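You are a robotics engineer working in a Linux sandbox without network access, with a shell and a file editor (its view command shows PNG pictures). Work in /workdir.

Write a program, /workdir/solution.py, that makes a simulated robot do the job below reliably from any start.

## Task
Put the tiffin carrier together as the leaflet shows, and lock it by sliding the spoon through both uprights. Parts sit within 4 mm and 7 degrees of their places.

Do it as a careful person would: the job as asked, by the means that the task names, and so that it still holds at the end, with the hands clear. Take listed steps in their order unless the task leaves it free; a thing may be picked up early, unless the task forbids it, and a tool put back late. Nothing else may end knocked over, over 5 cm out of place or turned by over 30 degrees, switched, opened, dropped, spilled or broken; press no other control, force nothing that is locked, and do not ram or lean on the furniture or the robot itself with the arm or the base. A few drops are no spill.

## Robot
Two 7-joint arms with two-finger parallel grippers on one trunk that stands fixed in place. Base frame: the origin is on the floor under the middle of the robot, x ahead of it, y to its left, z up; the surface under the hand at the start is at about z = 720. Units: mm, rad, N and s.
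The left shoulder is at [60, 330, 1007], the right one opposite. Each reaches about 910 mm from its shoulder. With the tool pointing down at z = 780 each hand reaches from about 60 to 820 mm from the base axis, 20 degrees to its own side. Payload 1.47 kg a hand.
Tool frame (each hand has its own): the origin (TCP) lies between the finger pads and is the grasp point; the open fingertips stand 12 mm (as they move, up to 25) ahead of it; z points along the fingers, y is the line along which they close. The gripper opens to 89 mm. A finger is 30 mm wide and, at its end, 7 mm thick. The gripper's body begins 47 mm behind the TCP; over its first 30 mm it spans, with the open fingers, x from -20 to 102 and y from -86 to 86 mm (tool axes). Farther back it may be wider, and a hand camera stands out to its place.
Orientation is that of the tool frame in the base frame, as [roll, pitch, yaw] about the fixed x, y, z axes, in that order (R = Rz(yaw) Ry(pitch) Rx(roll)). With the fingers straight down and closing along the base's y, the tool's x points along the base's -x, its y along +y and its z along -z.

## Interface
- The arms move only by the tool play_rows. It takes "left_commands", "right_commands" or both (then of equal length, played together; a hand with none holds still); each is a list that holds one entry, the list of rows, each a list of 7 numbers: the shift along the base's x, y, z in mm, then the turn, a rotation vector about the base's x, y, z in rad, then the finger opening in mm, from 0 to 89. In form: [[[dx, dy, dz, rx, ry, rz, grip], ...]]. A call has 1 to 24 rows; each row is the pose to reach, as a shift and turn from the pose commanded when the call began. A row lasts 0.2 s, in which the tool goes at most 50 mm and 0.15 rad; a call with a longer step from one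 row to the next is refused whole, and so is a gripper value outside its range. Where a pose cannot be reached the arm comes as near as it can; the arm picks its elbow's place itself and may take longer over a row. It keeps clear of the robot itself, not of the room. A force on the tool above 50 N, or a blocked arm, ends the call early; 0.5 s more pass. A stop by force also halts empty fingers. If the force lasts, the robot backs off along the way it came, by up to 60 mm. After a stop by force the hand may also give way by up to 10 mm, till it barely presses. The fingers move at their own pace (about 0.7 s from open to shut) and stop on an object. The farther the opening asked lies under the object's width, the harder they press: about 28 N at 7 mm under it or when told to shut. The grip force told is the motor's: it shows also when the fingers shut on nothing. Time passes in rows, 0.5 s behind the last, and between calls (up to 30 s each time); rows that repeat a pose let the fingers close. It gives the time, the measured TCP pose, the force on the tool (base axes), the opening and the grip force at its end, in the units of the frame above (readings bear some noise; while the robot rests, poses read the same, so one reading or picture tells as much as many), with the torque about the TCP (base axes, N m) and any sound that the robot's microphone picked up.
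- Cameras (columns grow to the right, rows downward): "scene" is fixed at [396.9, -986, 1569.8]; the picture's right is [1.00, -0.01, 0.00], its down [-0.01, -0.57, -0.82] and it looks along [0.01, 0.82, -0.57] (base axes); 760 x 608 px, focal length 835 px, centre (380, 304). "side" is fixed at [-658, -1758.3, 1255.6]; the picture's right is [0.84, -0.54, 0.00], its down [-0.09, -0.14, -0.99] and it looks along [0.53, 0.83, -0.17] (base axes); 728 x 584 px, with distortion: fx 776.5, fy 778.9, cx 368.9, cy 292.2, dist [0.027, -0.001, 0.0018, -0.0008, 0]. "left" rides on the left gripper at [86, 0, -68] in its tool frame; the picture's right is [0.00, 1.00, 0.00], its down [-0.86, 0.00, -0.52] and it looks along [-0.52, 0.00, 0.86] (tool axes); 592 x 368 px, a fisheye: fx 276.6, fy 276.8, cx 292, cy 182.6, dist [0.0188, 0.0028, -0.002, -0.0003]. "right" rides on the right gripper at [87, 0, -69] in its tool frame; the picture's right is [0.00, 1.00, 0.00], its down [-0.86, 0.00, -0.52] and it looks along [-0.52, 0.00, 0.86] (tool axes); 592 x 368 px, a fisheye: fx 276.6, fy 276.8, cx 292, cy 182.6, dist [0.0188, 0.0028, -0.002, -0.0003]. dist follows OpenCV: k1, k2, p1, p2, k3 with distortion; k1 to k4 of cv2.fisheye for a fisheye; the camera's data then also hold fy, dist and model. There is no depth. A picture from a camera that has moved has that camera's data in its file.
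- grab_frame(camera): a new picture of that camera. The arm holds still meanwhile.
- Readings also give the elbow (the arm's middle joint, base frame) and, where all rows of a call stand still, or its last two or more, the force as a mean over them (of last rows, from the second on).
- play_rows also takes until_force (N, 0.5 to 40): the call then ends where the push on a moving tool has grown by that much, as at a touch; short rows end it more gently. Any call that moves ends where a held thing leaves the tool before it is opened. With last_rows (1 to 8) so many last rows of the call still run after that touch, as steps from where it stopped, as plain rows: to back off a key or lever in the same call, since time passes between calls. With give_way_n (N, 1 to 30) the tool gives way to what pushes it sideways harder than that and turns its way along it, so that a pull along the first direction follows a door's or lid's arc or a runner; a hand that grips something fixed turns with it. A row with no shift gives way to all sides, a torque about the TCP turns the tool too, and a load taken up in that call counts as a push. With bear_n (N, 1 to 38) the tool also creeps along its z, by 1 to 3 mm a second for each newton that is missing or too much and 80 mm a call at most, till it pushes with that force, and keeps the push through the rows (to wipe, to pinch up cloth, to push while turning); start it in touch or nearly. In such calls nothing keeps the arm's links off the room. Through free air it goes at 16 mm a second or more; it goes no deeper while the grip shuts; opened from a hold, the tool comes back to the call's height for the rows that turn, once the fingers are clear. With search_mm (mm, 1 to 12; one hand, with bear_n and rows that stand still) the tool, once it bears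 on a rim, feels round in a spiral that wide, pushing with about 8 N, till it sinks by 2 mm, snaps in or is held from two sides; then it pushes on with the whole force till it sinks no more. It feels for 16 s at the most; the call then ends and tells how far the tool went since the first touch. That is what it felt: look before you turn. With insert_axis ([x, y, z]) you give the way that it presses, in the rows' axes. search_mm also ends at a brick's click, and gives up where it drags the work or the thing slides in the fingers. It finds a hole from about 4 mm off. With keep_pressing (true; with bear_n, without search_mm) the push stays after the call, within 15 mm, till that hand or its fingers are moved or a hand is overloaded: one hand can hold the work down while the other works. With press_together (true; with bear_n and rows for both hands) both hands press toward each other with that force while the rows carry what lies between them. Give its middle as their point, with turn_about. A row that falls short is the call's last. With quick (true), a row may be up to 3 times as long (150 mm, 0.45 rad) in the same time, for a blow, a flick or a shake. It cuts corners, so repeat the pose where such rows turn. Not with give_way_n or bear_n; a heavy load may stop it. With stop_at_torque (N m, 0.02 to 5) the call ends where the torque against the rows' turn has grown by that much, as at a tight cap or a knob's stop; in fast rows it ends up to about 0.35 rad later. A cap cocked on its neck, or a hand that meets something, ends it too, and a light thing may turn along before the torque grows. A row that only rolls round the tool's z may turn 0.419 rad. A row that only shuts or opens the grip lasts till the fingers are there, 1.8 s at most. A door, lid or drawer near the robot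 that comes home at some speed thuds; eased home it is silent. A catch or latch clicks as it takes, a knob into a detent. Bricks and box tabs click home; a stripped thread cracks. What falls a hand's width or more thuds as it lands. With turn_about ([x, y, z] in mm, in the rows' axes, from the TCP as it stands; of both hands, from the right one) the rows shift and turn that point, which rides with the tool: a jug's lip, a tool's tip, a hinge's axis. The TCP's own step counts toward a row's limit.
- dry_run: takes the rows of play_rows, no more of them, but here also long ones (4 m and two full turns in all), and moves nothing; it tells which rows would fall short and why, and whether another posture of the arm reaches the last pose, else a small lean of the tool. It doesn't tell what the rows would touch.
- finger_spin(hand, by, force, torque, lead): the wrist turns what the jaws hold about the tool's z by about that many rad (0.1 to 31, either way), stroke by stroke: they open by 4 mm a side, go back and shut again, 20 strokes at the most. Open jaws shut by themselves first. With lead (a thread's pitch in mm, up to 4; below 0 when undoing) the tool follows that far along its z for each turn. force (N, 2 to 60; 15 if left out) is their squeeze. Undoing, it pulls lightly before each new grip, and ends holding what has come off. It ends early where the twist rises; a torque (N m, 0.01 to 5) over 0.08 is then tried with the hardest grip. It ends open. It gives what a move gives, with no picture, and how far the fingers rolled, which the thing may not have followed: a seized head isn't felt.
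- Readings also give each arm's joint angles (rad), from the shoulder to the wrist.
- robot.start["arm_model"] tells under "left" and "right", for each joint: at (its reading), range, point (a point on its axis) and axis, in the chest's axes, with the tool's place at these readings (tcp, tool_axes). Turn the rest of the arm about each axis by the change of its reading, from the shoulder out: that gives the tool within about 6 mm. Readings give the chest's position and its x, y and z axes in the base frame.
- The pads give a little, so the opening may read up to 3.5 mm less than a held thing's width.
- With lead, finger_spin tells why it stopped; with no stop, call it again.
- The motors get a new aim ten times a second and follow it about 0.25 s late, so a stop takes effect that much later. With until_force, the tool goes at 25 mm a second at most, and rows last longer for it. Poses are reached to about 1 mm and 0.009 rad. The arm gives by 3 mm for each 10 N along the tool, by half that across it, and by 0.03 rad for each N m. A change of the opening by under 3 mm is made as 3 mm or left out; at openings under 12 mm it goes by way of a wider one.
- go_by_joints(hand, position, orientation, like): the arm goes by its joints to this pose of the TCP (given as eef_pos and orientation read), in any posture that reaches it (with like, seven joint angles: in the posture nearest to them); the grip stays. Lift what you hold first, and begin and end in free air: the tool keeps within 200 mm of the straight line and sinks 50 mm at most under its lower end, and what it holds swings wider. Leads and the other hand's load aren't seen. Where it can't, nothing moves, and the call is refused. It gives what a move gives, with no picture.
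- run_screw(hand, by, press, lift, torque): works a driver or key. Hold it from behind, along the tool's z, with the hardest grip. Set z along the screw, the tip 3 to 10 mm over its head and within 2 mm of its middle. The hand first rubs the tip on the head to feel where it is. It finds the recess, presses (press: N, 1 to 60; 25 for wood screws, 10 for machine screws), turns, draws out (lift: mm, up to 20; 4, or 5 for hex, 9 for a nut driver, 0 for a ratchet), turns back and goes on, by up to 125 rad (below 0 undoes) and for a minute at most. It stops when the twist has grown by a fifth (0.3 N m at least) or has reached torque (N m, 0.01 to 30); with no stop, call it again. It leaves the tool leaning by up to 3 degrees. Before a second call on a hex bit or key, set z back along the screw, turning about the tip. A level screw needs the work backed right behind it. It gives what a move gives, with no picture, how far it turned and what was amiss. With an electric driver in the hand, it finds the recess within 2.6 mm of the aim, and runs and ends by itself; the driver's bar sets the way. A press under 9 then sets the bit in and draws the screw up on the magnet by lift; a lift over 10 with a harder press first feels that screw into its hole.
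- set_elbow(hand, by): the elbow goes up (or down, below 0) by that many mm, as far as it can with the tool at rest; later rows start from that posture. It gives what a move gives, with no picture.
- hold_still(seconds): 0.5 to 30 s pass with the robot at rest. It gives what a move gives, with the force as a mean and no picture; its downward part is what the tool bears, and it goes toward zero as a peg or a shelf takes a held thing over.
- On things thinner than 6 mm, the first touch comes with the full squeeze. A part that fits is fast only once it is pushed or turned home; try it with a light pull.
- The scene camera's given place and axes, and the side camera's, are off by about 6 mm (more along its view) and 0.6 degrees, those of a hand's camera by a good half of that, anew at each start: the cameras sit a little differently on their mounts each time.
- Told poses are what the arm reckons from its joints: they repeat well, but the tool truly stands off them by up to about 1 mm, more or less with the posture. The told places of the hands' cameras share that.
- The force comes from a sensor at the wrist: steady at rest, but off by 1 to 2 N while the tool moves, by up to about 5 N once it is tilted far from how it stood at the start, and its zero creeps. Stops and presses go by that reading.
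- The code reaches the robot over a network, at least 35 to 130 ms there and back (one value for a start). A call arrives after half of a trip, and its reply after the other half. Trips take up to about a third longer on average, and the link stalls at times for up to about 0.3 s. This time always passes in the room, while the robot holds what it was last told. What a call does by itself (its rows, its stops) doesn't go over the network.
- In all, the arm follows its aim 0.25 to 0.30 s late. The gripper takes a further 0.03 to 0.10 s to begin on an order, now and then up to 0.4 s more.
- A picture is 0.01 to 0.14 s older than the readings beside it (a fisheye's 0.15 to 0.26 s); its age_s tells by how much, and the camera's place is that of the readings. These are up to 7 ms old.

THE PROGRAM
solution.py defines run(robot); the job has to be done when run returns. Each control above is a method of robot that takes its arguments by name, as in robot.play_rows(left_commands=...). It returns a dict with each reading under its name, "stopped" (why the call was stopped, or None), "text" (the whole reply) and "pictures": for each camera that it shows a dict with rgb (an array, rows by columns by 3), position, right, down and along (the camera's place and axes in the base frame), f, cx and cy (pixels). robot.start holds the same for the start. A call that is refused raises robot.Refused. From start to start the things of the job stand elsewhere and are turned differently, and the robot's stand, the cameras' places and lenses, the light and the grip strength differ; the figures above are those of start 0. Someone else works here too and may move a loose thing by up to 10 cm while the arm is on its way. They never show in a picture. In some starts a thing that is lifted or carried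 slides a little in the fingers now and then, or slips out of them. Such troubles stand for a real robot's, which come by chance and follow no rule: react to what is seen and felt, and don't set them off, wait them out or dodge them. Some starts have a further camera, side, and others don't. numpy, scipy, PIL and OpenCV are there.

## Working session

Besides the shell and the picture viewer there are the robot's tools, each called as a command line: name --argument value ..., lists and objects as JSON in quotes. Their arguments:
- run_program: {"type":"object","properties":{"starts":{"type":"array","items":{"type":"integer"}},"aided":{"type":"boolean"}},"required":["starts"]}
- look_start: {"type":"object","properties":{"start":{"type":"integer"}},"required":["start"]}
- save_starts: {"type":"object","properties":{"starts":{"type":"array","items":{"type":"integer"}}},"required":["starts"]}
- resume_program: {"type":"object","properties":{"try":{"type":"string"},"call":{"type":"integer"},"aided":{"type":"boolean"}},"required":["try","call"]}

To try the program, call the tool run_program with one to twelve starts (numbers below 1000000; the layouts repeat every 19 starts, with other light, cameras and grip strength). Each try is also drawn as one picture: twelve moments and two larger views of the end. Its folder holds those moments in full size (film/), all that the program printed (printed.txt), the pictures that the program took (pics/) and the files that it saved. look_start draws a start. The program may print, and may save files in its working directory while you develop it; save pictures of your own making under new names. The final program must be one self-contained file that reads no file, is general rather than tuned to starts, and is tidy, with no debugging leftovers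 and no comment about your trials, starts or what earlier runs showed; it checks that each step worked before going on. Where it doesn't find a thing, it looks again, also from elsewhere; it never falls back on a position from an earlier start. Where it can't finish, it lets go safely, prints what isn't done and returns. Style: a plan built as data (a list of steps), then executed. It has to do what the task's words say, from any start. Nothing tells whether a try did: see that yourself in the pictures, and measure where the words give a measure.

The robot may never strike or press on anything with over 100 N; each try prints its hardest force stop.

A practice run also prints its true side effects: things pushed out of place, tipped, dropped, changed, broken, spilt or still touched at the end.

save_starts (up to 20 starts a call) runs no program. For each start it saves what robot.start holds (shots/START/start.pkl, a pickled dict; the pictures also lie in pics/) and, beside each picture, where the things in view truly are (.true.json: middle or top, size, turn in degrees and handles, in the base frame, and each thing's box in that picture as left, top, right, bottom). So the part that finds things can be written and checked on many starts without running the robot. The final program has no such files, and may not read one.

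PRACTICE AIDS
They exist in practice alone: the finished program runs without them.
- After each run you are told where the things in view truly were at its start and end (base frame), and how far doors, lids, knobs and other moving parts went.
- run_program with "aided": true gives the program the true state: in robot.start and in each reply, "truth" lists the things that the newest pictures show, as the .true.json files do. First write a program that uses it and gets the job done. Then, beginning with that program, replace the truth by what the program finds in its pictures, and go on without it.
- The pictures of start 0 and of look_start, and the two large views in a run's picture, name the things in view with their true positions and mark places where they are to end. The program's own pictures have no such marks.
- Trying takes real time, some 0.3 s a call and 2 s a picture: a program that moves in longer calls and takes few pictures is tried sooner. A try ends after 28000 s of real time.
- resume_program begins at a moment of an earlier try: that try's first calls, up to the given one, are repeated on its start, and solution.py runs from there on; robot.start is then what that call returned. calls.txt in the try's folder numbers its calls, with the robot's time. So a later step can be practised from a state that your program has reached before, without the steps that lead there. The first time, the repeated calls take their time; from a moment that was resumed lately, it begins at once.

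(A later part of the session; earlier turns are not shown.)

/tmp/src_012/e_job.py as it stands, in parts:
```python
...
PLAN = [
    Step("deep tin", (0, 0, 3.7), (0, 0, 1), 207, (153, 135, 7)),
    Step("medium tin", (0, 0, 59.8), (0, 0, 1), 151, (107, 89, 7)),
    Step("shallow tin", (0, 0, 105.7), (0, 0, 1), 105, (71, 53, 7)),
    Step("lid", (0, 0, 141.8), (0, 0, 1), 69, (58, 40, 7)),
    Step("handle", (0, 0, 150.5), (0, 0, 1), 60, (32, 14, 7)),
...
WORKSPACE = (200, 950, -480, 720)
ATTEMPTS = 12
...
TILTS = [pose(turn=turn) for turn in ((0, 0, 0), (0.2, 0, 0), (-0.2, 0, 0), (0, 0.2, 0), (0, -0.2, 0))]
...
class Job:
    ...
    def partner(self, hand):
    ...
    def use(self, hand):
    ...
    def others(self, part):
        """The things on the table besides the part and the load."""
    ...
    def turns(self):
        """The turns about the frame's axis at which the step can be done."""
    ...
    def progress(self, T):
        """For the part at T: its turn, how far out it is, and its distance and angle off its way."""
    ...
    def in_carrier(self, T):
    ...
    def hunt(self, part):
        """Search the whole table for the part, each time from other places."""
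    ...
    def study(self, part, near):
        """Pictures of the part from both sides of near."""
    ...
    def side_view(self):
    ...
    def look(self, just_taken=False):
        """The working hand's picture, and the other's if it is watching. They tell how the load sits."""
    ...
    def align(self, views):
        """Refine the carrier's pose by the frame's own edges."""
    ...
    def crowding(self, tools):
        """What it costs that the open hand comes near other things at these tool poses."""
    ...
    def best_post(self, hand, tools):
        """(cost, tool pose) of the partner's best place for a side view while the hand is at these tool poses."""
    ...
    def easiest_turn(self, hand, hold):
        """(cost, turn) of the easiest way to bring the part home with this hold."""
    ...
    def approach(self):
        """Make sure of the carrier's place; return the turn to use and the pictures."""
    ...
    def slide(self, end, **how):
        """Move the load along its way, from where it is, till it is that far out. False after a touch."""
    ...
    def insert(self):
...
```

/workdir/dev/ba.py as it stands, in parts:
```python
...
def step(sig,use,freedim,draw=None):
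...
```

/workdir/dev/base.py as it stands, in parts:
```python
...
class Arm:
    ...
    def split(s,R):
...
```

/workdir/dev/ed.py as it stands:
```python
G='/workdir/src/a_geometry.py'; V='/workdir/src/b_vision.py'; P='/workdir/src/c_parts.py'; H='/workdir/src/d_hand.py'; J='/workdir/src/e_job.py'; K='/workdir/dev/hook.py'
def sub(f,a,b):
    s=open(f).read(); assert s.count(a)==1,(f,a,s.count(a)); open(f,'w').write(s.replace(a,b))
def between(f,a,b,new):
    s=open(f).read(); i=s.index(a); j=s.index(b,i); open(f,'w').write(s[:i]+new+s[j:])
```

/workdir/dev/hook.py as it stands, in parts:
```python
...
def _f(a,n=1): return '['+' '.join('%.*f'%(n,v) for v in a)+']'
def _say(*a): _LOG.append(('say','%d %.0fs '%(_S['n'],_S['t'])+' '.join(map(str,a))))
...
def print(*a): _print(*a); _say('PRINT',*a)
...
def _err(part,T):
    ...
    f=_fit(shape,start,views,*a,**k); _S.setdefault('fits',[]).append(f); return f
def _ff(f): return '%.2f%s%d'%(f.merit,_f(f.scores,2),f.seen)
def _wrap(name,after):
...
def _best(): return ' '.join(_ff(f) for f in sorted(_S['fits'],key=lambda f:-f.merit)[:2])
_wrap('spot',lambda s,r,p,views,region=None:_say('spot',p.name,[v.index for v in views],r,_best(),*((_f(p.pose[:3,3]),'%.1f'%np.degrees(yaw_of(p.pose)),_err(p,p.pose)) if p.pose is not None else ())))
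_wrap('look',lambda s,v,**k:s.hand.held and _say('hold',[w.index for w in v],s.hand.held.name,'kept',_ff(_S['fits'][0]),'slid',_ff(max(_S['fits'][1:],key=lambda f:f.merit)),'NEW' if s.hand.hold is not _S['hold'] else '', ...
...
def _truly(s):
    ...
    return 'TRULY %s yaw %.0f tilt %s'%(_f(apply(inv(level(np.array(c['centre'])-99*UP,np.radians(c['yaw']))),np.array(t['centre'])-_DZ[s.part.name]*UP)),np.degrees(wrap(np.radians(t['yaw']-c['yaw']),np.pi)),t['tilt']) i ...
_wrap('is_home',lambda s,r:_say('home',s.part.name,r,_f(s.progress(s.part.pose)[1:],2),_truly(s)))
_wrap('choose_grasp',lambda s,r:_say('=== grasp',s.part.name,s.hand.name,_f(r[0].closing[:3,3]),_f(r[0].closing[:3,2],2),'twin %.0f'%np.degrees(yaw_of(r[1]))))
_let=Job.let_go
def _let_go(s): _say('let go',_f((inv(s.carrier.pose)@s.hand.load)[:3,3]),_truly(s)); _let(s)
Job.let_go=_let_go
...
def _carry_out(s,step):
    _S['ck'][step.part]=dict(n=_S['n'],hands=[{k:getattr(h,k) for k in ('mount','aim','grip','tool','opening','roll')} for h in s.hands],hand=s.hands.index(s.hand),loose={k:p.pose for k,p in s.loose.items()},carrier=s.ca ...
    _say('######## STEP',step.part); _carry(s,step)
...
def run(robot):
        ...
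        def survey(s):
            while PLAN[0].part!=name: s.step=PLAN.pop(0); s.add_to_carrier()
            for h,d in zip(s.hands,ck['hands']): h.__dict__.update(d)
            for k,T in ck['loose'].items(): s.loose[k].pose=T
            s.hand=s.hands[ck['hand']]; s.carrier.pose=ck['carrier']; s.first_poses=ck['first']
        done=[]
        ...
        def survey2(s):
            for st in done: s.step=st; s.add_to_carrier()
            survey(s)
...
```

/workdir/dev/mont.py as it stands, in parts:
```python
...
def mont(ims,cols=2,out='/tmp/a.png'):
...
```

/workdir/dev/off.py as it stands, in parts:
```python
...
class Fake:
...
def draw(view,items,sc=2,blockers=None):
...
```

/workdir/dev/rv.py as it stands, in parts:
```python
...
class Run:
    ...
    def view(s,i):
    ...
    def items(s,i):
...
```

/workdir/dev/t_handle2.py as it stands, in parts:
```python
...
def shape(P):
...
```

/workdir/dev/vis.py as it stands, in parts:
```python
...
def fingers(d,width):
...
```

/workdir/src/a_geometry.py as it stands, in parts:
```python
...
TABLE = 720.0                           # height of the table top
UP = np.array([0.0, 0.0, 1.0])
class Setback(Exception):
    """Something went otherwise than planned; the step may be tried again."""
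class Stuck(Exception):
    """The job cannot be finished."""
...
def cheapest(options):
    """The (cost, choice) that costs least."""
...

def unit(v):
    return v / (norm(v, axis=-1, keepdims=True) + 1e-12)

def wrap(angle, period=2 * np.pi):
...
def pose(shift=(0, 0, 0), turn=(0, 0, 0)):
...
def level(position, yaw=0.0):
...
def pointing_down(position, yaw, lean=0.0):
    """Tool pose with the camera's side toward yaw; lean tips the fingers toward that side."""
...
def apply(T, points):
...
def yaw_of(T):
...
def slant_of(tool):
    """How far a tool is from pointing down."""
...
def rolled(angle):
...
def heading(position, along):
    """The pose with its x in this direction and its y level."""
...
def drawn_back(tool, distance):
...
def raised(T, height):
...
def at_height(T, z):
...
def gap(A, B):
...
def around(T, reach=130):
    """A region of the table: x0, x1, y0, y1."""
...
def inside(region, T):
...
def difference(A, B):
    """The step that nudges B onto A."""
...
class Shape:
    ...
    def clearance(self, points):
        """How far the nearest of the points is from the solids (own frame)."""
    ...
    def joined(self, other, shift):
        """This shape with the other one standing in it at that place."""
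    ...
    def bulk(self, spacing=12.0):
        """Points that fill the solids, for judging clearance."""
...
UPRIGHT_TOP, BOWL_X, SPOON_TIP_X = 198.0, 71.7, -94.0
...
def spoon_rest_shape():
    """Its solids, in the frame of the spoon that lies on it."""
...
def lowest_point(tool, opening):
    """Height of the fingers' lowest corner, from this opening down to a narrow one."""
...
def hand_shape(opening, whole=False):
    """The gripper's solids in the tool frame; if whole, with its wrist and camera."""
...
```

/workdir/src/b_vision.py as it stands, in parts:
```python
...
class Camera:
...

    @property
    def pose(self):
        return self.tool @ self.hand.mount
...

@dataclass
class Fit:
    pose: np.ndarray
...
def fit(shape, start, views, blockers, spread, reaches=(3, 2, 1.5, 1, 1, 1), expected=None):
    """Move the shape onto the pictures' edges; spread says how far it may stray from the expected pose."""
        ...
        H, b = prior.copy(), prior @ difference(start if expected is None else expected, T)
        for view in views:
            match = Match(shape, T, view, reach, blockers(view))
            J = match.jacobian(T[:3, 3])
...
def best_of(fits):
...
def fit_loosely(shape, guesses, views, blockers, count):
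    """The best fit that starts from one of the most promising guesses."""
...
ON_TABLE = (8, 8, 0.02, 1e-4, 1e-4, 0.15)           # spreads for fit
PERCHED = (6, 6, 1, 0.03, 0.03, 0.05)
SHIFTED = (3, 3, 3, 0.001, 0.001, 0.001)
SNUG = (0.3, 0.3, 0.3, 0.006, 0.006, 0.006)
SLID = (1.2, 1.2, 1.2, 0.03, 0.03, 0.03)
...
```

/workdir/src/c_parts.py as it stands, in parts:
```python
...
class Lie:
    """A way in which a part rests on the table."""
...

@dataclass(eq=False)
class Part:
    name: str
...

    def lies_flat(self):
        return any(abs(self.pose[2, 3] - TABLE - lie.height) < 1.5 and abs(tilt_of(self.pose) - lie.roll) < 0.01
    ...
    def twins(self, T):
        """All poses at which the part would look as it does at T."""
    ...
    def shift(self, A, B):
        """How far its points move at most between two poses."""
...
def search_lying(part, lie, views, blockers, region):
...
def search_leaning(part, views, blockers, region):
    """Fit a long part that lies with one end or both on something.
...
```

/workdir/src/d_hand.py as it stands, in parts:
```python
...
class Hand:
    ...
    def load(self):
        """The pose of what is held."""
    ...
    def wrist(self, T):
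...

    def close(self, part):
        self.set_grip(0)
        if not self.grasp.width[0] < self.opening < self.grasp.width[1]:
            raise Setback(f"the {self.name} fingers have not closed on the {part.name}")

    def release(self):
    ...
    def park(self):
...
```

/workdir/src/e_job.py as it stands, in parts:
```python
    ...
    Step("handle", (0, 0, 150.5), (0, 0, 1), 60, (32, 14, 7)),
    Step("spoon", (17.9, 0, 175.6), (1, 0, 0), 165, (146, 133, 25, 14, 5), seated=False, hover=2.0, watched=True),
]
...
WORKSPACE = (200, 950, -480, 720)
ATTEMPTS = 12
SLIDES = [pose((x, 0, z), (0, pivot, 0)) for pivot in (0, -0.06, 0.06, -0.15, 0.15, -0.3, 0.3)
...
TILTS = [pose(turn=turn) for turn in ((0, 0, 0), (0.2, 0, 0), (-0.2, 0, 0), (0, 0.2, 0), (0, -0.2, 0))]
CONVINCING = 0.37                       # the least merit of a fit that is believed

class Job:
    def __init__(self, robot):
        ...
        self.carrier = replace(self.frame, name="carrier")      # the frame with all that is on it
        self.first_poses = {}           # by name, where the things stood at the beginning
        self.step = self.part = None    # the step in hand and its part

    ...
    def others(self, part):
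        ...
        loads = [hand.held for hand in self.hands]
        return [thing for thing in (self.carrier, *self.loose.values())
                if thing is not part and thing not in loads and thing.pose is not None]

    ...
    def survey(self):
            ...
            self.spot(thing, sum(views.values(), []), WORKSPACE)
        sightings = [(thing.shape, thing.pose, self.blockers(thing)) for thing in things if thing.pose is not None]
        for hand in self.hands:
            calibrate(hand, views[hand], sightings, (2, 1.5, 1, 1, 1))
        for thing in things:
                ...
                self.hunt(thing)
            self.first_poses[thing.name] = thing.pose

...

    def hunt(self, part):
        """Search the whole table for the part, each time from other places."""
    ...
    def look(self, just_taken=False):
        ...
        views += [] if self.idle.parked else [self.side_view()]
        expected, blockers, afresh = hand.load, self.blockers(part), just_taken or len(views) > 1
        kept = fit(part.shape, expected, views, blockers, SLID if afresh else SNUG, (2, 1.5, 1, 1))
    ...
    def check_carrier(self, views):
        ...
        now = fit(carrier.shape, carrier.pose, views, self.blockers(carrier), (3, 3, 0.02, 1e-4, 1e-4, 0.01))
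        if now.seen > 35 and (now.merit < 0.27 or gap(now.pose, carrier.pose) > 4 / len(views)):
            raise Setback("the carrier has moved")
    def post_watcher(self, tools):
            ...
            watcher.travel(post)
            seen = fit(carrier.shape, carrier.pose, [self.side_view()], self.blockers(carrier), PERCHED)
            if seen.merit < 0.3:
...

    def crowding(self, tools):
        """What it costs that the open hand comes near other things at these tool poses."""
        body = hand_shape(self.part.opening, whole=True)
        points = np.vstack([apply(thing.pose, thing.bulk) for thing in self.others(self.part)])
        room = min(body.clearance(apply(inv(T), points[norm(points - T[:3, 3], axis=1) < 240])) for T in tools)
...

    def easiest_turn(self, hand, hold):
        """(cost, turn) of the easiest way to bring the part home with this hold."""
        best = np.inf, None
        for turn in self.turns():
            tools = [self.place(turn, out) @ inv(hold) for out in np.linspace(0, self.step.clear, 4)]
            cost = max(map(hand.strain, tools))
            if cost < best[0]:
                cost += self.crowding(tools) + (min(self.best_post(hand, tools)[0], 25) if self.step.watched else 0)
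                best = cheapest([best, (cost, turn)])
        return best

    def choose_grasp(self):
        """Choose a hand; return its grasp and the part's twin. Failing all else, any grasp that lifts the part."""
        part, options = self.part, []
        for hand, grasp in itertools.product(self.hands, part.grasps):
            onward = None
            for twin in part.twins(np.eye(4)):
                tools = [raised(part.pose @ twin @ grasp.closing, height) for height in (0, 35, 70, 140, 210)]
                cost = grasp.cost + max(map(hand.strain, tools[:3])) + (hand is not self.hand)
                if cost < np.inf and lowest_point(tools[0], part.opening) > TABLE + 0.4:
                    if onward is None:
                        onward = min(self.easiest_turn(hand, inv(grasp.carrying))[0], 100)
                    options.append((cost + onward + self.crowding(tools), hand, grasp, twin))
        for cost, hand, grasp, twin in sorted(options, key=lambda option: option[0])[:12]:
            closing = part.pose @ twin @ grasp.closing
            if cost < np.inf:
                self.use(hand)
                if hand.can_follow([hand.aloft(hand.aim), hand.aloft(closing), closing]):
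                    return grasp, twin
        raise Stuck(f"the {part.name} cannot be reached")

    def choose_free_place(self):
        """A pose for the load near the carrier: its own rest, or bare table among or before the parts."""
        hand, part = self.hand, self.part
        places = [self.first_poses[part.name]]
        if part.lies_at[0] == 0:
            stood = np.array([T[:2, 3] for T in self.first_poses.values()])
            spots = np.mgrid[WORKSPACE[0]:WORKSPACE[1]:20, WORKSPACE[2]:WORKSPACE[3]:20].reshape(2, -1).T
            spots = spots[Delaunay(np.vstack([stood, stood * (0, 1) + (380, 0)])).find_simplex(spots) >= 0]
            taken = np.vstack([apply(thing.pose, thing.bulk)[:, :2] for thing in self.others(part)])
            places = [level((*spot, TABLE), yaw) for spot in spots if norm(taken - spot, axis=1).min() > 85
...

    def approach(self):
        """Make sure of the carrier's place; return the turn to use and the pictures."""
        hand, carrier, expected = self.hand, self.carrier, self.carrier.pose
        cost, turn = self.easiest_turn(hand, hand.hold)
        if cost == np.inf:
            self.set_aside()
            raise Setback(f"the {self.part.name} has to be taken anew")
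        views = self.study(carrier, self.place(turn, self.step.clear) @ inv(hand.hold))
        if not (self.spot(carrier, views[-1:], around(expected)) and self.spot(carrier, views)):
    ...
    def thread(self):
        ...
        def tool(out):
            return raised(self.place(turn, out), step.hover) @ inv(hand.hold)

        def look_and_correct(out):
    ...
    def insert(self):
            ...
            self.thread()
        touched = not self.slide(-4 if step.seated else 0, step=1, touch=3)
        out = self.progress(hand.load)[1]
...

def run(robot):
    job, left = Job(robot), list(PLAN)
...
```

```bash
cd /workdir; PYTHONPATH=dev python - <<'EOF'
from ed import *
sub(P,'''@dataclass
class Grasp:''','''@dataclass(eq=False)
class Grasp:''')
between(P,'''    @property
    def side_unknown''','    def lies_flat','')
sub(H,'''    def close(self, part):
        self.set_grip(0)
        if not self.grasp.width[0] < self.opening < self.grasp.width[1]:
            raise Setback(f"the {self.name} fingers have not closed on the {part.name}")
''','''    def take(self, part, T):
        """Close the fingers on the part, which is at T."""
        grasp = self.grasp
        self.set_grip(0)
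        if not grasp.width[0] < self.opening < grasp.width[1]:
            raise Setback(f"the {self.name} fingers have not closed on the {part.name}")
        self.held, self.hold = part, inv(grasp.carrying) @ grasp.closing @ inv(self.tool) @ T
''')
sub(J,"hover=2.0","hover=2.6")
between(J,'ATTEMPTS = 12','TILTS =','''ATTEMPTS = 20
STEEPEST = 0.7                          # how far a tool may slant near the table
SLIDES = [pose((x, 0, z), (0, pivot, 0)) for pivot in (0, -0.06, 0.06, -0.15, 0.15, -0.3, 0.3)     # in the tool's axes
          for x, z in ((0, 0), (-5, 0), (5, 0), (0, 5), (0, 11), (0, 17), (0, 24))]
''')
sub(J,'''        self.first_poses = {}           # by name, where the things stood at the beginning
''','''        self.seat = np.zeros(3)         # how far its top part stands off its axis
        self.spoon_rest = Part("spoon rest", spoon_rest_shape())
        self.first_places = []          # where the things stood at the beginning
''')
sub(J,"for thing in (self.carrier, *self.loose.values())\n                if thing is not part","for thing in (self.carrier, self.spoon_rest, *self.loose.values())\n                if thing is not part")
sub(J,'''        sightings = [(thing.shape''','''        landmarks = [(thing.shape''')
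sub(J,"views[hand], sightings,","views[hand], landmarks,")
between(J,"            self.first_poses[thing.name] = thing.pose","    def hunt(self",'''        self.first_places = np.array([thing.pose[:2, 3] for thing in things])
        self.spoon_rest.pose = self.loose["spoon"].pose

    def candidates(self, part, views, region):
        """Fits of the part, the likelier first: where it was, then in the region on the table, in the carrier, leaning."""
        blockers, fits = self.blockers(part), []
        if part.pose is not None:
            fits.append(fit(part.shape, part.pose, views, blockers, ON_TABLE if part.lies_flat() else PERCHED))
        if region:
            fits += [search_lying(part, lie, views, blockers, region) for lie in part.lies]
        if part is not self.part:
            return fits
        fits = [f for f in fits if f.merit and (f.pose[2, 3] > TABLE + 1.5 or gap(f.pose, self.carrier.pose) > 60)]
        if region and inside(region, self.carrier.pose):
            guesses = [self.place(turn, out) @ tilt for turn in self.turns()[:2] for tilt in TILTS
                       for out in np.arange(-6, self.step.clear - 8, 6)]
            fits.append(fit_loosely(part.shape, guesses, views, blockers, 4))
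        if region and part.pickups and len(views) > 1:
            fits.append(search_leaning(part, views, blockers, region))
        return fits

    def spot(self, part, views, region=None):
        """Update the part's pose from the views, if they show it. With a region, search all of that."""
        fits = self.candidates(part, views, region)
        least = max(best_of(fits).merit - 0.04, CONVINCING)
        found = next((f.pose for f in fits if f.merit >= least), None)
        if found is None:
            return False
        if part.profile:                # a flat part's roll does not show
            found = heading(found[:3, 3], found[:3, 0])
        before = found if part.pose is None else part.pose
        part.pose = min(part.twins(found), key=lambda T: norm(difference(T, before)[3:]))
        return True

    def find(self, part):
        """Look for a part where it should be, then around there, then everywhere."""
        views, carrier = self.study(part, self.hand.aim), self.carrier
        if inside(around(part.pose, 150), carrier.pose):
            if self.spot(carrier, views) or self.spot(carrier, views, around(carrier.pose)):
                self.align(views)
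        if not part.fallen and self.spot(part, views):
            return
        if not self.spot(part, views, around(part.pose, 250)):
            self.hunt(part)
        if not self.hand.held:
            self.use(min(self.hands, key=lambda hand: norm(hand.shoulder - part.pose[:3, 3])))
            bearing = self.hand.bearing(part.pose)
            above = pointing_down(part.pose[:3, 3], bearing + wrap(yaw_of(part.pose) - bearing, np.pi))
            if not self.spot(part, self.study(part, above), around(part.pose, 60)):
                raise Setback(f"the {part.name} is not where it seemed to be")

''')
between(J,"        expected, blockers, afresh =","        for view in views:\n            view.load",'''        blockers, watched = self.blockers(part), len(views) > 1
        kept = fit(part.shape, hand.load, views, blockers, SLID if just_taken or watched else SNUG, (2, 1.5, 1, 1))
        slid = fit_loosely(part.shape, [hand.tool @ slide @ hand.hold for slide in SLIDES], views, blockers, 3)
        best = slid if slid.merit > max(kept.merit + (0.01 if watched else 0.1), CONVINCING) else kept
        if best.best_share < 0.27:
            raise Setback(f"the {part.name} cannot be made out in the fingers")
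        if just_taken or watched or part.shift(hand.load, best.pose) > 2.5:
            hand.hold = inv(hand.tool) @ best.pose
''')
sub(J,"(now.merit < 0.27 or gap","(now.best_share < 0.27 or gap")
sub(J,"[self.side_view()], self.blockers(carrier), PERCHED)","[self.side_view()], self.blockers(carrier), SHIFTED)")
sub(J,'''    def crowding(self, tools):
        """What it costs that the open hand comes near other things at these tool poses."""
        body = hand_shape(self.part.opening, whole=True)
''','''    def crowding(self, tools, grasp):
        """What it costs that the hand, open for this grasp, comes near other things at these tool poses."""
        if max(map(slant_of, tools)) > STEEPEST:
            return np.inf
        body = hand_shape(grasp.opening, whole=True)
''')
between(J,"    def easiest_turn","    def approach(self",'''    def easiest_turn(self, hand, hold):
        """(cost, turn) of the easiest way to bring the part home with this hold."""
        best = np.inf, None
        for turn in self.turns():
            tools = [self.place(turn, out) @ inv(hold) for out in np.linspace(0, self.step.clear, 4)]
            cost = max(map(hand.strain, tools))
            if cost < best[0]:
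                cost += self.crowding(tools, self.part.grasps[0])
            if cost < best[0] and self.step.watched:
                cost += min(self.best_post(hand, tools)[0], 25)
            best = cheapest([best, (cost, turn)])
        return best

    def onward_cost(self, hand, grasp):
        """What it costs to get the part home from this grasp, if need be by way of the other hand."""
        direct = self.easiest_turn(hand, inv(grasp.carrying))[0]
        if direct < np.inf:
            return direct
        return 100 + min(self.easiest_turn(self.partner(hand), inv(self.part.grasps[0].carrying))[0], 30)

    def choose_grasp(self):
        """Choose a hand and its grasp; return the turn to the part's twin on which it is used."""
        part, options = self.part, []
        grasps = part.pickups if part.fallen and part.profile else [*part.grasps, *part.pickups]
        for hand, grasp in itertools.product(self.hands, grasps):
            onward = None
            for twin in part.twins(np.eye(4)):
                tools = [raised(part.pose @ twin @ grasp.closing, height) for height in (0, 35, 70, 140, 210)]
                cost = grasp.cost + max(map(hand.strain, tools[:3])) + (hand is not self.hand)
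                if cost < np.inf and lowest_point(tools[0], grasp.opening) + grasp.deeper > TABLE + 0.4:
                    onward = self.onward_cost(hand, grasp) if onward is None else onward
                    options.append((cost + onward + self.crowding(tools, grasp), hand, grasp, twin))
        for _, hand, grasp, twin in affordable(options, 12):
            closing = part.pose @ twin @ grasp.closing
            self.use(hand)
            if hand.can_follow([hand.aloft(hand.aim), hand.aloft(closing), closing]):
                hand.grasp = grasp
                return twin
        raise Stuck(f"the {part.name} cannot be reached")

    def free_places(self):
        """Level poses on bare table, among or before the places where the things stood."""
        ground = Delaunay(np.vstack([self.first_places, self.first_places * (0, 1) + (380, 0)]))
        spots = np.mgrid[WORKSPACE[0]:WORKSPACE[1]:20, WORKSPACE[2]:WORKSPACE[3]:20].reshape(2, -1).T
        taken = np.vstack([apply(thing.pose, thing.bulk)[:, :2] for thing in self.others(self.part)])
        return [level((*spot, TABLE), yaw) for spot in spots[ground.find_simplex(spots) >= 0]
                if norm(taken - spot, axis=1).min() > 85 for yaw in np.arange(8) * np.pi / 4]

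    def meeting_cost(self, own, other):
        """What it costs that the working and the idle hand meet at these tool poses, each from its own side."""
        hand, idle, slants = self.hand, self.idle, np.array([slant_of(own), slant_of(other)])
        if slants.max() > 1.7 or hand.side * (hand.wrist(own) - idle.wrist(other))[1] < 150:
            return np.inf
        over_carrier = max(250 - gap(at_height(own, TABLE), self.carrier.pose), 0)
        return hand.strain(own) + idle.strain(other) + 4 * slants @ slants + (over_carrier / 60) ** 2

    # ------------------------------------------------------------ handling

    def pick(self):
        twin = self.choose_grasp()
        hand, grasp, part, planned = self.hand, self.hand.grasp, self.part, self.part.pose

        def closing():
            return part.pose @ twin @ grasp.closing

        hand.grip = grasp.opening
        hand.travel(closing())
        hand.feel_to(hand.within_reach(raised(closing(), 65)))
        if not self.spot(part, self.look(), around(part.pose)) or part.shift(planned, part.pose) > 18:
            raise Setback(f"the {part.name} is not where it was")
        hand.feel_to(raised(closing(), 50))
        hand.feel_to(raised(closing(), grasp.deeper / 3), touch=4)
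        if not self.spot(part, self.look()) or gap(closing(), hand.tool) > 5 + grasp.deeper / 3:
            raise Setback(f"the {part.name} is not between the fingers")
        if grasp.deeper:
            hand.go(raised(closing(), 3))
            hand.go(drawn_back(closing(), -grasp.deeper), step=1, touch=3)
        else:
            hand.go(closing())
        hand.take(part, part.pose @ twin)
        part.fallen = bool(part.profile) and grasp in part.pickups
        if not self.in_carrier(hand.load):
            hand.go(raised(hand.aim, 25), step=10)
        self.look(just_taken=True)

    def meet(self, offers):
        """Bring the load before the idle hand, in the air.

        An offer is (cost, that hand's tool pose in the load's frame, label). The hand halts short of that
        pose; the label is returned.
        """
        hand, idle, grip = self.hand, self.idle, inv(self.hand.hold)
        options = [(cost + self.meeting_cost(T @ grip, T @ tool), T @ grip, T @ tool, label)
                   for cost, tool, label in affordable(offers, 6) for T in MEETING_PLACES]
        for _, own, other, label in affordable(options, 40):
            if hand.can_follow([hand.aloft(hand.aim), own]) and idle.can_follow([drawn_back(other, 90), other]):
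                hand.travel(own)
                idle.grip = 89
                idle.travel(drawn_back(other, 90))
                return label
        raise Stuck(f"the hands cannot meet with the {self.part.name}")

    def tell_side(self):
        """Show a flat load edge-on to the idle hand, to learn which of its sides is the upper one."""
        hand, part = self.hand, self.part
        self.meet([(0, rolled(roll) @ pointing_down((BOWL_X - 20, 0, 20), 0), None) for roll in (-np.pi / 2, np.pi / 2)])
        views = self.look()
        upright, flipped = (fit(part.profile, hand.load @ rolled(roll), views[1:], self.blockers(part), SLID)
                            for roll in (0, np.pi))
        if flipped.merit > upright.merit:
            hand.hold = hand.hold @ rolled(np.pi)
        part.fallen = False
        self.idle.park()

    def hand_over(self):
        giver, taker, part = self.hand, self.idle, self.part
        body, offers = apply(inv(giver.hold), hand_shape(giver.grasp.opening, whole=True).bulk()), []
        for grasp, twin in itertools.product([*part.grasps, *part.pickups], part.twins(np.eye(4))):
            tool = drawn_back(twin @ grasp.closing, -grasp.deeper)
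            if hand_shape(grasp.opening, whole=True).clearance(apply(inv(tool), body)) > 8:
                offers.append((grasp.cost + self.onward_cost(taker, grasp), tool, (grasp, twin, tool)))
        taker.grasp, twin, tool = self.meet(offers)
        taker.grip = taker.grasp.opening
        for distance in (45, 0):
            self.look()
            taker.feel_to(drawn_back(giver.load @ tool, distance), touch=4)
        taker.take(part, giver.load @ twin)
        self.hand = taker
        giver.release()
        self.withdraw()
        self.look(just_taken=True)

    def withdraw(self):
        """Take the idle hand away from the working one."""
        idle = self.idle
        if gap(idle.aim, self.hand.aim) < 150:
            idle.release()
            idle.go(idle.within_reach(drawn_back(idle.aim, 70)), step=10)
        idle.park()

''')
sub(J,'''        cost, turn = self.easiest_turn(hand, hand.hold)
        if cost == np.inf:
            self.set_aside()
            raise Setback(f"the {self.part.name} has to be taken anew")
''','''        turn = self.easiest_turn(hand, hand.hold)[1]
''')
sub(J,'''            return raised(self.place(turn, out), step.hover) @ inv(hand.hold)
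''','''            nesting = self.part.round_plan and out <= step.stops[-1]
            return pose(self.carrier.pose[:3, :3] @ self.seat * nesting + step.hover * UP) @ self.place(turn, out) @ inv(hand.hold)
''')
between(J,"        touched = not self.slide(-4","def run(robot)",'''        end = -4 if step.seated else 0
        touched = not self.slide(end, step=1, touch=3)
        if touched and step.seated and 1.5 < self.progress(hand.load)[1] < 8:
            self.slide(end, step=1, touch=8)
        out = self.progress(hand.load)[1]
        if touched and out > (4.5 if step.seated else 2.5):
            raise Setback(f"the {step.part} has stopped {out:.0f} mm short")
        self.let_go(hand.load)

    def let_go(self, T):
        """Leave the load at T."""
        self.part.pose = T
        self.hand.release()
        self.hand.feel_to(raised(self.hand.aim, 35))

    def put_down(self, places):
        """Put the load down at the easiest of these places. False if none will do."""
        hand, grip = self.hand, inv(self.hand.hold)
        options = [(hand.strain(T @ grip) + gap(T, self.carrier.pose) / 30, T) for T in places]
        cost, place = cheapest((cost + self.crowding([T @ grip], hand.grasp), T) for cost, T in affordable(options, 80))
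        if cost == np.inf:
            return False
        hand.travel(place @ grip)
        if hand.go(hand.within_reach(raised(place @ grip, 40)), touch=4):
            hand.go(raised(place @ grip, -30), step=1.5, touch=3)
        self.let_go(place)
        return True

    def set_aside(self):
        """Put the load down as it was laid out, within easy reach. False if the hold does not allow that."""
        return self.put_down([self.spoon_rest.pose] if self.part.lies[0].height else self.free_places())

    def get_rid(self):
        """Put the load down on bare table, however it sits in the fingers."""
        if not self.put_down([pointing_down(T[:3, 3] + 50 * UP, yaw_of(T)) @ self.hand.hold for T in self.free_places()]):
            raise Stuck(f"there is no room to put the {self.part.name} down")
        self.part.fallen = True

    def back_off(self):
        """Rise clear of everything, with the load if there is one."""
        hand = self.hand
        if not hand.held:
            hand.release()
        elif self.in_carrier(hand.load) and not self.slide(self.step.clear, touch=10):
            raise Setback(f"the {self.part.name} is caught in the carrier")
        hand.go(hand.aloft(hand.aim))
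        self.withdraw()

    def take_stock(self):
        """See what has become of the part. True if it is home."""
        hand, part = self.hand, self.part
        self.back_off()
        if hand.held:
            try:
                self.look()
                return False
            except Setback:
                self.get_rid()
        self.find(part)
        part.fallen &= not self.in_carrier(part.pose)
        _, out, distance, angle = self.progress(part.pose)
        return abs(out) < 2.8 and distance < 3.5 and angle < 0.09

    def advance(self):
        """Take the part and bring it home or, if the hold does not allow that, prepare a better one."""
        if not self.hand.held:
            self.pick()
        if self.part.fallen:
            self.tell_side()
        if self.easiest_turn(self.hand, self.hand.hold)[0] < np.inf:
            self.insert()
        elif not self.set_aside():
            self.hand_over()

    def carry_out(self, step):
        """Each round but the first begins by checking what the one before has achieved."""
        self.step, self.part = step, self.loose[step.part]
        for attempt in range(ATTEMPTS):
            try:
                if attempt and self.take_stock():
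                    return self.add_to_carrier()
                self.advance()
            except Setback as setback:
                print(f"Setback: {setback}.")
        raise Stuck(f"the {step.part} would not go home")

    def add_to_carrier(self):
        part, carrier, height = self.loose.pop(self.step.part), self.carrier, self.step.home[2]
        if self.step.seated:
            self.seat = np.clip(apply(inv(carrier.pose), part.pose[:3, 3]), -1.8, 1.8) * (1, 1, 0)
            rim = [Lie([(z + height, marks) for z, marks in part.lies[0].plan[:1]])]
            self.carrier = replace(carrier, shape=carrier.shape.joined(part.shape, self.seat + height * UP),
                                   lies=rim if part.round_plan else carrier.lies)

    def leave(self):
        """Put down what is still held and clear the hands."""
        self.hand = max(self.hands, key=lambda hand: (bool(hand.held), hand is self.hand))
        self.back_off()
        if self.hand.held and not self.set_aside():
            self.get_rid()
        self.hand.park()


''')
sub(J,'CONVINCING = 0.37','''MEETING_PLACES = [level((x, y, TABLE + 370), yaw) @ rolled(roll) for x in (400, 480, 560) for y in (-150, 0, 150)
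                  for yaw in np.arange(12) * np.pi / 6 for roll in np.arange(24) * np.pi / 12]
CONVINCING = 0.37''')
sub(G,'''def unit(v):''','''def affordable(options, count):
    """So many of the (cost, ...) that cost least, without those that are impossible."""
    return sorted((option for option in options if option[0] < np.inf), key=lambda option: option[0])[:count]


def unit(v):''')
# ---- hook
sub(K,"_f(f.scores,2),f.seen)","_f(f.confirmed/(f.shown+3),2),f.seen)")
sub(K,"_wrap('is_home',lambda s,r:_say('home'","_wrap('take_stock',lambda s,r:s.hand.held or _say('home'")
sub(K,"_f(r[0].closing[:3,3]),_f(r[0].closing[:3,2],2),'twin %.0f'%np.degrees(yaw_of(r[1]))","_f(s.hand.grasp.closing[:3,3]),_f(s.hand.grasp.closing[:3,2],2),_f(s.hand.grasp.closing[:3,0],2),'twin %.0f'%np.degrees(yaw_of(r))")
sub(K,"def _let_go(s): _say('let go',_f((inv(s.carrier.pose)@s.hand.load)[:3,3]),_truly(s)); _let(s)","def _let_go(s,T): _say('let go',_f((inv(s.carrier.pose)@s.hand.load)[:3,3]),_truly(s)); _let(s,T)")
sub(K,"first=s.first_poses)","first=s.first_places,rest=s.spoon_rest.pose,seat=s.seat)")
sub(K,"s.first_poses=ck['first']","s.first_places=ck['first'] if 'rest' in ck else np.array([T[:2,3] for T in ck['first'].values()]); s.spoon_rest.pose=ck['rest'] if 'rest' in ck else ck['first']['spoon']; s.seat=ck.get('seat',np.zeros(3))")
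sub(K,"            while PLAN[0].part!=name: s.step=PLAN.pop(0); s.add_to_carrier()\n","")
sub(K,"for st in done: s.step=st; s.add_to_carrier()","for st in done: s.step=st; s.carrier.pose=s.loose[st.part].pose=np.eye(4); s.add_to_carrier()")
sub(K,"_let=Job.let_go","""_wrap('meet',lambda s,r,o:_say('=== meet',*[(h.name,_f(h.tool[:3,3],0),'z',_f(h.tool[:3,2],2),'x',_f(h.tool[:3,0],2)) for h in (s.hand,s.idle)]))
_wrap('tell_side',lambda s,r:_say('=== side',[_ff(f) for f in _S['fits'][-2:]],_err(s.part,s.hand.load)))
_wrap('hand_over',lambda s,r:_say('=== handed over',s.hand.name,_err(s.part,s.hand.load)))
_wrap('put_down',lambda s,r,p:_say('=== put down',r,_f(s.part.pose[:3,3])))
_cand=Job.candidates
def _cands(s,*a): _S['cands']=_cand(s,*a); return _S['cands']
Job.candidates=_cands
_let=Job.let_go""")
sub(K,"[v.index for v in views],r,_best(),","[v.index for v in views],r,' '.join(_ff(f) for f in _S['cands']),")
EOF
cat > dev/t_fall.py <<'EOF'
# offline: find fallen parts in recorded views
import sys; sys.path.insert(0,'/workdir/dev')
from rv import *
def job_at(R,i,name):
    job=Job(Fake(R.start)); job.hands=[R.hands['left'],R.hands['right']]; r=R.rec[i]; job.hand=R.hands[r['hand']]
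    for st in PLAN:
        job.step=st
        if st.part==name: break
        job.carrier.pose=job.loose[st.part].pose=np.eye(4); job.add_to_carrier()
    job.carrier.pose=r['carrier']
    for k,p in job.loose.items(): p.pose=r['loose'][k]
    job.spoon_rest.pose=R.rec[8]['loose']['spoon']; job.part=job.loose[name]
    return job
if __name__=='__main__':
  ims=[]
  for a in sys.argv[1:]:
    run,name,ids=a.split(':'); ids=list(map(int,ids.split(',')))
    R=Run(run); job=job_at(R,ids[0],name); views=[R.view(i) for i in ids]; p=job.part; t0=time.process_time()
    t=[t for t in R.rec[ids[0]]['truth'] if name in t['name']]
    fits=job.candidates(p,views,around(p.pose,250))
    print(a,'true',t and (t[0]['centre'],t[0]['yaw'],t[0]['tilt']),'%.0fs'%(time.process_time()-t0))
    for f in fits: print('   %.2f'%f.merit,f.confirmed/(f.shown+3),f.shown,None if f.pose is None else (f.pose[:3,3],np.degrees(Rotation.from_matrix(f.pose[:3,:3]).as_euler('xyz'))))
    b=best_of(fits)
    ims+=[lab(draw(v,[(p.shape,b.pose)],1,job.blockers(p)),i) for v,i in zip(views[:2],ids)]
  mont(ims,2)
EOF
grep -n "left the fingers" runs/01[12]*/log.txt; python - <<'EOF'
import pickle
for r,a,b in [('012_start37',66,84),('012_start43',72,84),('012_start34',76,84),('011_start26',60,70),('011_start28',60,70)]:
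    s,rec=pickle.load(open(f'/workdir/runs/{r}/views.pkl','rb')); print(r,[(v['i'],v['hand'][0],v['held'],int(v['tool'][2,3])) for v in rec[a:b]])
EOF
```

```text
runs/011_start26/log.txt:61:73 177s PRINT Setback: the medium tin has left the fingers.
runs/011_start26/log.txt:140:165 352s PRINT Setback: the lid has left the fingers.
runs/011_start26/log.txt:185:223 458s PRINT Setback: the handle has left the fingers.
runs/011_start28/log.txt:195:218 447s PRINT Setback: the spoon has left the fingers.
runs/012_start34/log.txt:79:90 212s PRINT Setback: the medium tin has left the fingers.
runs/012_start34/log.txt:235:278 581s PRINT Setback: the spoon has left the fingers.
runs/012_start37/log.txt:24:31 97s PRINT Setback: the deep tin has left the fingers.
runs/012_start37/log.txt:36:51 133s PRINT Setback: the deep tin has left the fingers.
runs/012_start37/log.txt:81:108 241s PRINT Setback: the medium tin has left the fingers.
runs/012_start37/log.txt:195:249 505s PRINT Setback: the handle has left the fingers.
runs/012_start43/log.txt:208:254 556s PRINT Setback: the spoon has left the fingers.
runs/012_start43/log.txt:220:273 591s PRINT Setback: the spoon has left the fingers.
012_start37 [(66, 'l', None, 784), (67, 'l', 'handle', 809), (68, 'l', 'handle', 1015), (69, 'l', None, 999), (70, 'l', None, 1000), (71, 'l', None, 1060), (72, 'l', None, 1059), (73, 'l', None, 1059), (74, 'r', None, 1060), (75, 'r', None, 1060), (76, 'r', None, 1060), (77, 'l', None, 1059), (78, 'l', None, 1059), (79, 'l', None, 1060), (80, 'r', None, 1060), (81, 'r', None, 1059), (82, 'r', None, 1060)]
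012_start43 [(72, 'l', None, 751), (73, 'l', 'spoon', 776), (74, 'l', None, 999), (75, 'l', None, 999), (76, 'l', None, 816), (77, 'l', None, 751), (78, 'l', 'spoon', 776), (79, 'l', None, 1000), (80, 'l', None, 1000)]
012_start34 [(76, 'l', None, 816), (77, 'l', None, 751), (78, 'l', 'spoon', 776), (79, 'l', None, 1000), (80, 'l', None, 1000)]
011_start26 [(60, 'r', None, 795), (61, 'r', 'handle', 821), (62, 'r', None, 1000), (63, 'r', None, 999), (64, 'l', None, 1060), (65, 'l', None, 1060), (66, 'l', None, 1061), (67, 'r', None, 1060), (68, 'r', None, 1060), (69, 'r', None, 1059)]
011_start28 [(60, 'r', None, 825), (61, 'r', None, 760), (62, 'r', 'spoon', 786), (63, 'r', None, 999), (64, 'r', None, 1001), (65, 'r', None, 991), (66, 'r', None, 999), (67, 'r', None, 1000)]
```

```bash
cd /workdir; python dev/t_fall.py 012_start37:handle:69,70 011_start26:handle:62,63 012_start43:spoon:74,75 012_start43:spoon:79,80 012_start34:spoon:79,80 011_start28:spoon:63,64; cat dev/mont.py
```

```text
012_start37:handle:69,70 true ([575.0, 117.0, 735.0], -87.0, 104) 10s
   0.08 [0.07 0.08] [312.95 119.99] (array([459.52, 209.47, 720.  ]), array([-0.  , -0.  , -8.85]))
   0.27 [0.23 0.29] [194.09  87.76] (array([233.58, 274.3 , 720.  ]), array([ 0.  , -0.  , 89.93]))
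   0.25 [0.27 0.22] [193.08  54.1 ] (array([253.81, 362.91, 744.05]), array([104.45,  -0.  , -89.93]))
   0.26 [0.22 0.28] [130.82  35.69] (array([486.99,  42.92, 859.4 ]), array([  0.28, -15.54,  -9.25]))
   0.29 [0.21 0.22] [124.35   3.  ] (array([513.15,  61.98, 752.7 ]), array([ 108.63,   -5.38, -155.21]))
011_start26:handle:62,63 true ([610.0, -154.0, 735.0], -140.0, 104) 7s
   0.13 [0.13 0.11] [313.25 120.14] (array([ 571.36, -144.43,  720.  ]), array([-0.  ,  0.  , 46.07]))
   0.27 [0.21 0.35] [231.76  60.25] (array([ 613.96, -118.27,  720.  ]), array([-0.  ,  0.  , 36.81]))
   0.47 [0.54 0.4 ] [354.29  79.51] (array([ 586.22, -127.56,  744.05]), array([104.45,   0.  ,  40.36]))
   0.49 [0.55 0.43] [353.22  79.9 ] (array([ 586.53, -127.6 ,  745.71]), array([105.73,   0.63,  40.14]))
012_start43:spoon:74,75 true ([526.0, 248.0, 747.0], -87.0, 180) 5s
   0.36 [0.29 0.43] [181.08  56.62] (array([529.05, 246.71, 745.6 ]), array([ -0.  ,   0.  , -90.21]))
   0.60 [0.69 0.51] [181.23  56.62] (array([525.18, 246.29, 745.6 ]), array([ -0.  ,  -0.  , -86.53]))
   0.34 [0.29 0.34] [109.96  28.11] (array([542.36, 253.84, 722.5 ]), array([ 0.  ,  0.  , 96.11]))
   0.33 [0.26 0.  ] [62.84  0.  ] (array([333.76, 101.17, 893.26]), array([  -1.14,   -1.35, -126.65]))
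   0.66 [0.72 0.59] [164.09  56.01] (array([525.17, 246.52, 742.91]), array([ -0.9 ,   0.93, -86.67]))
012_start43:spoon:79,80 true ([554.0, 223.0, 725.0], -76.0, 6) 5s
   0.12 [0.13 0.09] [180.33  56.49] (array([525.92, 239.66, 745.6 ]), array([  0.  ,  -0.  , -85.58]))
   0.37 [0.46 0.29] [186.94  56.5 ] (array([555.22, 222.52, 745.6 ]), array([ -0.  ,   0.  , -75.62]))
   0.67 [0.6  0.71] [98.01 52.98] (array([554.32, 221.88, 722.5 ]), array([ -0.  ,  -0.  , -75.39]))
   0.37 [0.33 0.  ] [117.71   0.  ] (array([312.12,  82.3 , 898.9 ]), array([ -13.21,    2.8 , -134.39]))
   0.72 [0.7  0.72] [156.54  53.3 ] (array([554.17, 222.12, 726.22]), array([ -0.52,   1.05, -75.66]))
012_start34:spoon:79,80 true ([495.0, 139.0, 725.0], -112.0, 2) 5s
   0.10 [0.08 0.11] [177.33  56.06] (array([528.92, 202.6 , 745.6 ]), array([ -0.  ,   0.  , -89.23]))
   0.54 [0.52 0.51] [196.94  33.4 ] (array([501.87, 139.35, 745.6 ]), array([   0.  ,    0.  , -112.13]))
   0.73 [0.75 0.66] [116.45  34.84] (array([494.62, 139.84, 722.5 ]), array([   0.  ,   -0.  , -111.72]))
   0.42 [0.42 0.  ] [38.88  0.  ] (array([292.61,   7.85, 897.16]), array([  -0.33,    8.67, -123.82]))
   0.77 [0.76 0.74] [117.09  34.36] (array([494.48, 138.94, 723.7 ]), array([  -7.  ,   -2.25, -111.51]))
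011_start28:spoon:63,64 true ([671.0, -230.0, 723.0], -79.0, 180) 8s
   0.13 [0.08 0.21] [187.99  58.53] (array([667.33, -78.39, 745.6 ]), array([  0. ,   0. , -89.4]))
   0.32 [0.27 0.33] [110.08  40.85] (array([875.73,  52.93, 745.6 ]), array([  -0.  ,   -0.  , -153.81]))
   0.30 [0.3  0.27] [105.29  38.36] (array([884.66,  64.25, 722.5 ]), array([   0.  ,   -0.  , -153.58]))
   0.43 [0.44 0.  ] [56.11  0.  ] (array([ 547.62, -229.81,  893.95]), array([  2.93,  -1.06, -87.89]))
   0.35 [0.33 0.34] [185.13  38.58] (array([836.84, -86.63, 770.08]), array([ -7.56,  36.61, -68.84]))
import pickle,cv2,numpy as np,sys
def mont(ims,cols=2,out='/tmp/a.png'):
    h=max(i.shape[0] for i in ims); w=max(i.shape[1] for i in ims)
    ims=[cv2.copyMakeBorder(i,0,h-i.shape[0],0,w-i.shape[1],cv2.BORDER_CONSTANT) for i in ims]
    while len(ims)%cols: ims.append(np.zeros_like(ims[0]))
    cv2.imwrite(out,np.vstack([np.hstack(ims[i:i+cols]) for i in range(0,len(ims),cols)]))
def lab(im,t):
    im=np.ascontiguousarray(im); cv2.putText(im,str(t),(5,18),0,0.6,(0,255,255),2); return im
if __name__=='__main__':
    log=pickle.load(open(sys.argv[1],'rb')); tags=sys.argv[3:]; sc=float(sys.argv[2])
    ims=[lab(cv2.resize(list(r['pictures'].values())[0]['rgb'][:,:,::-1],None,fx=sc,fy=sc,interpolation=cv2.INTER_CUBIC),t) for t,r in log if t in tags or not tags]
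    mont(ims,max(1,int(1800/ims[0].shape[1])))
```

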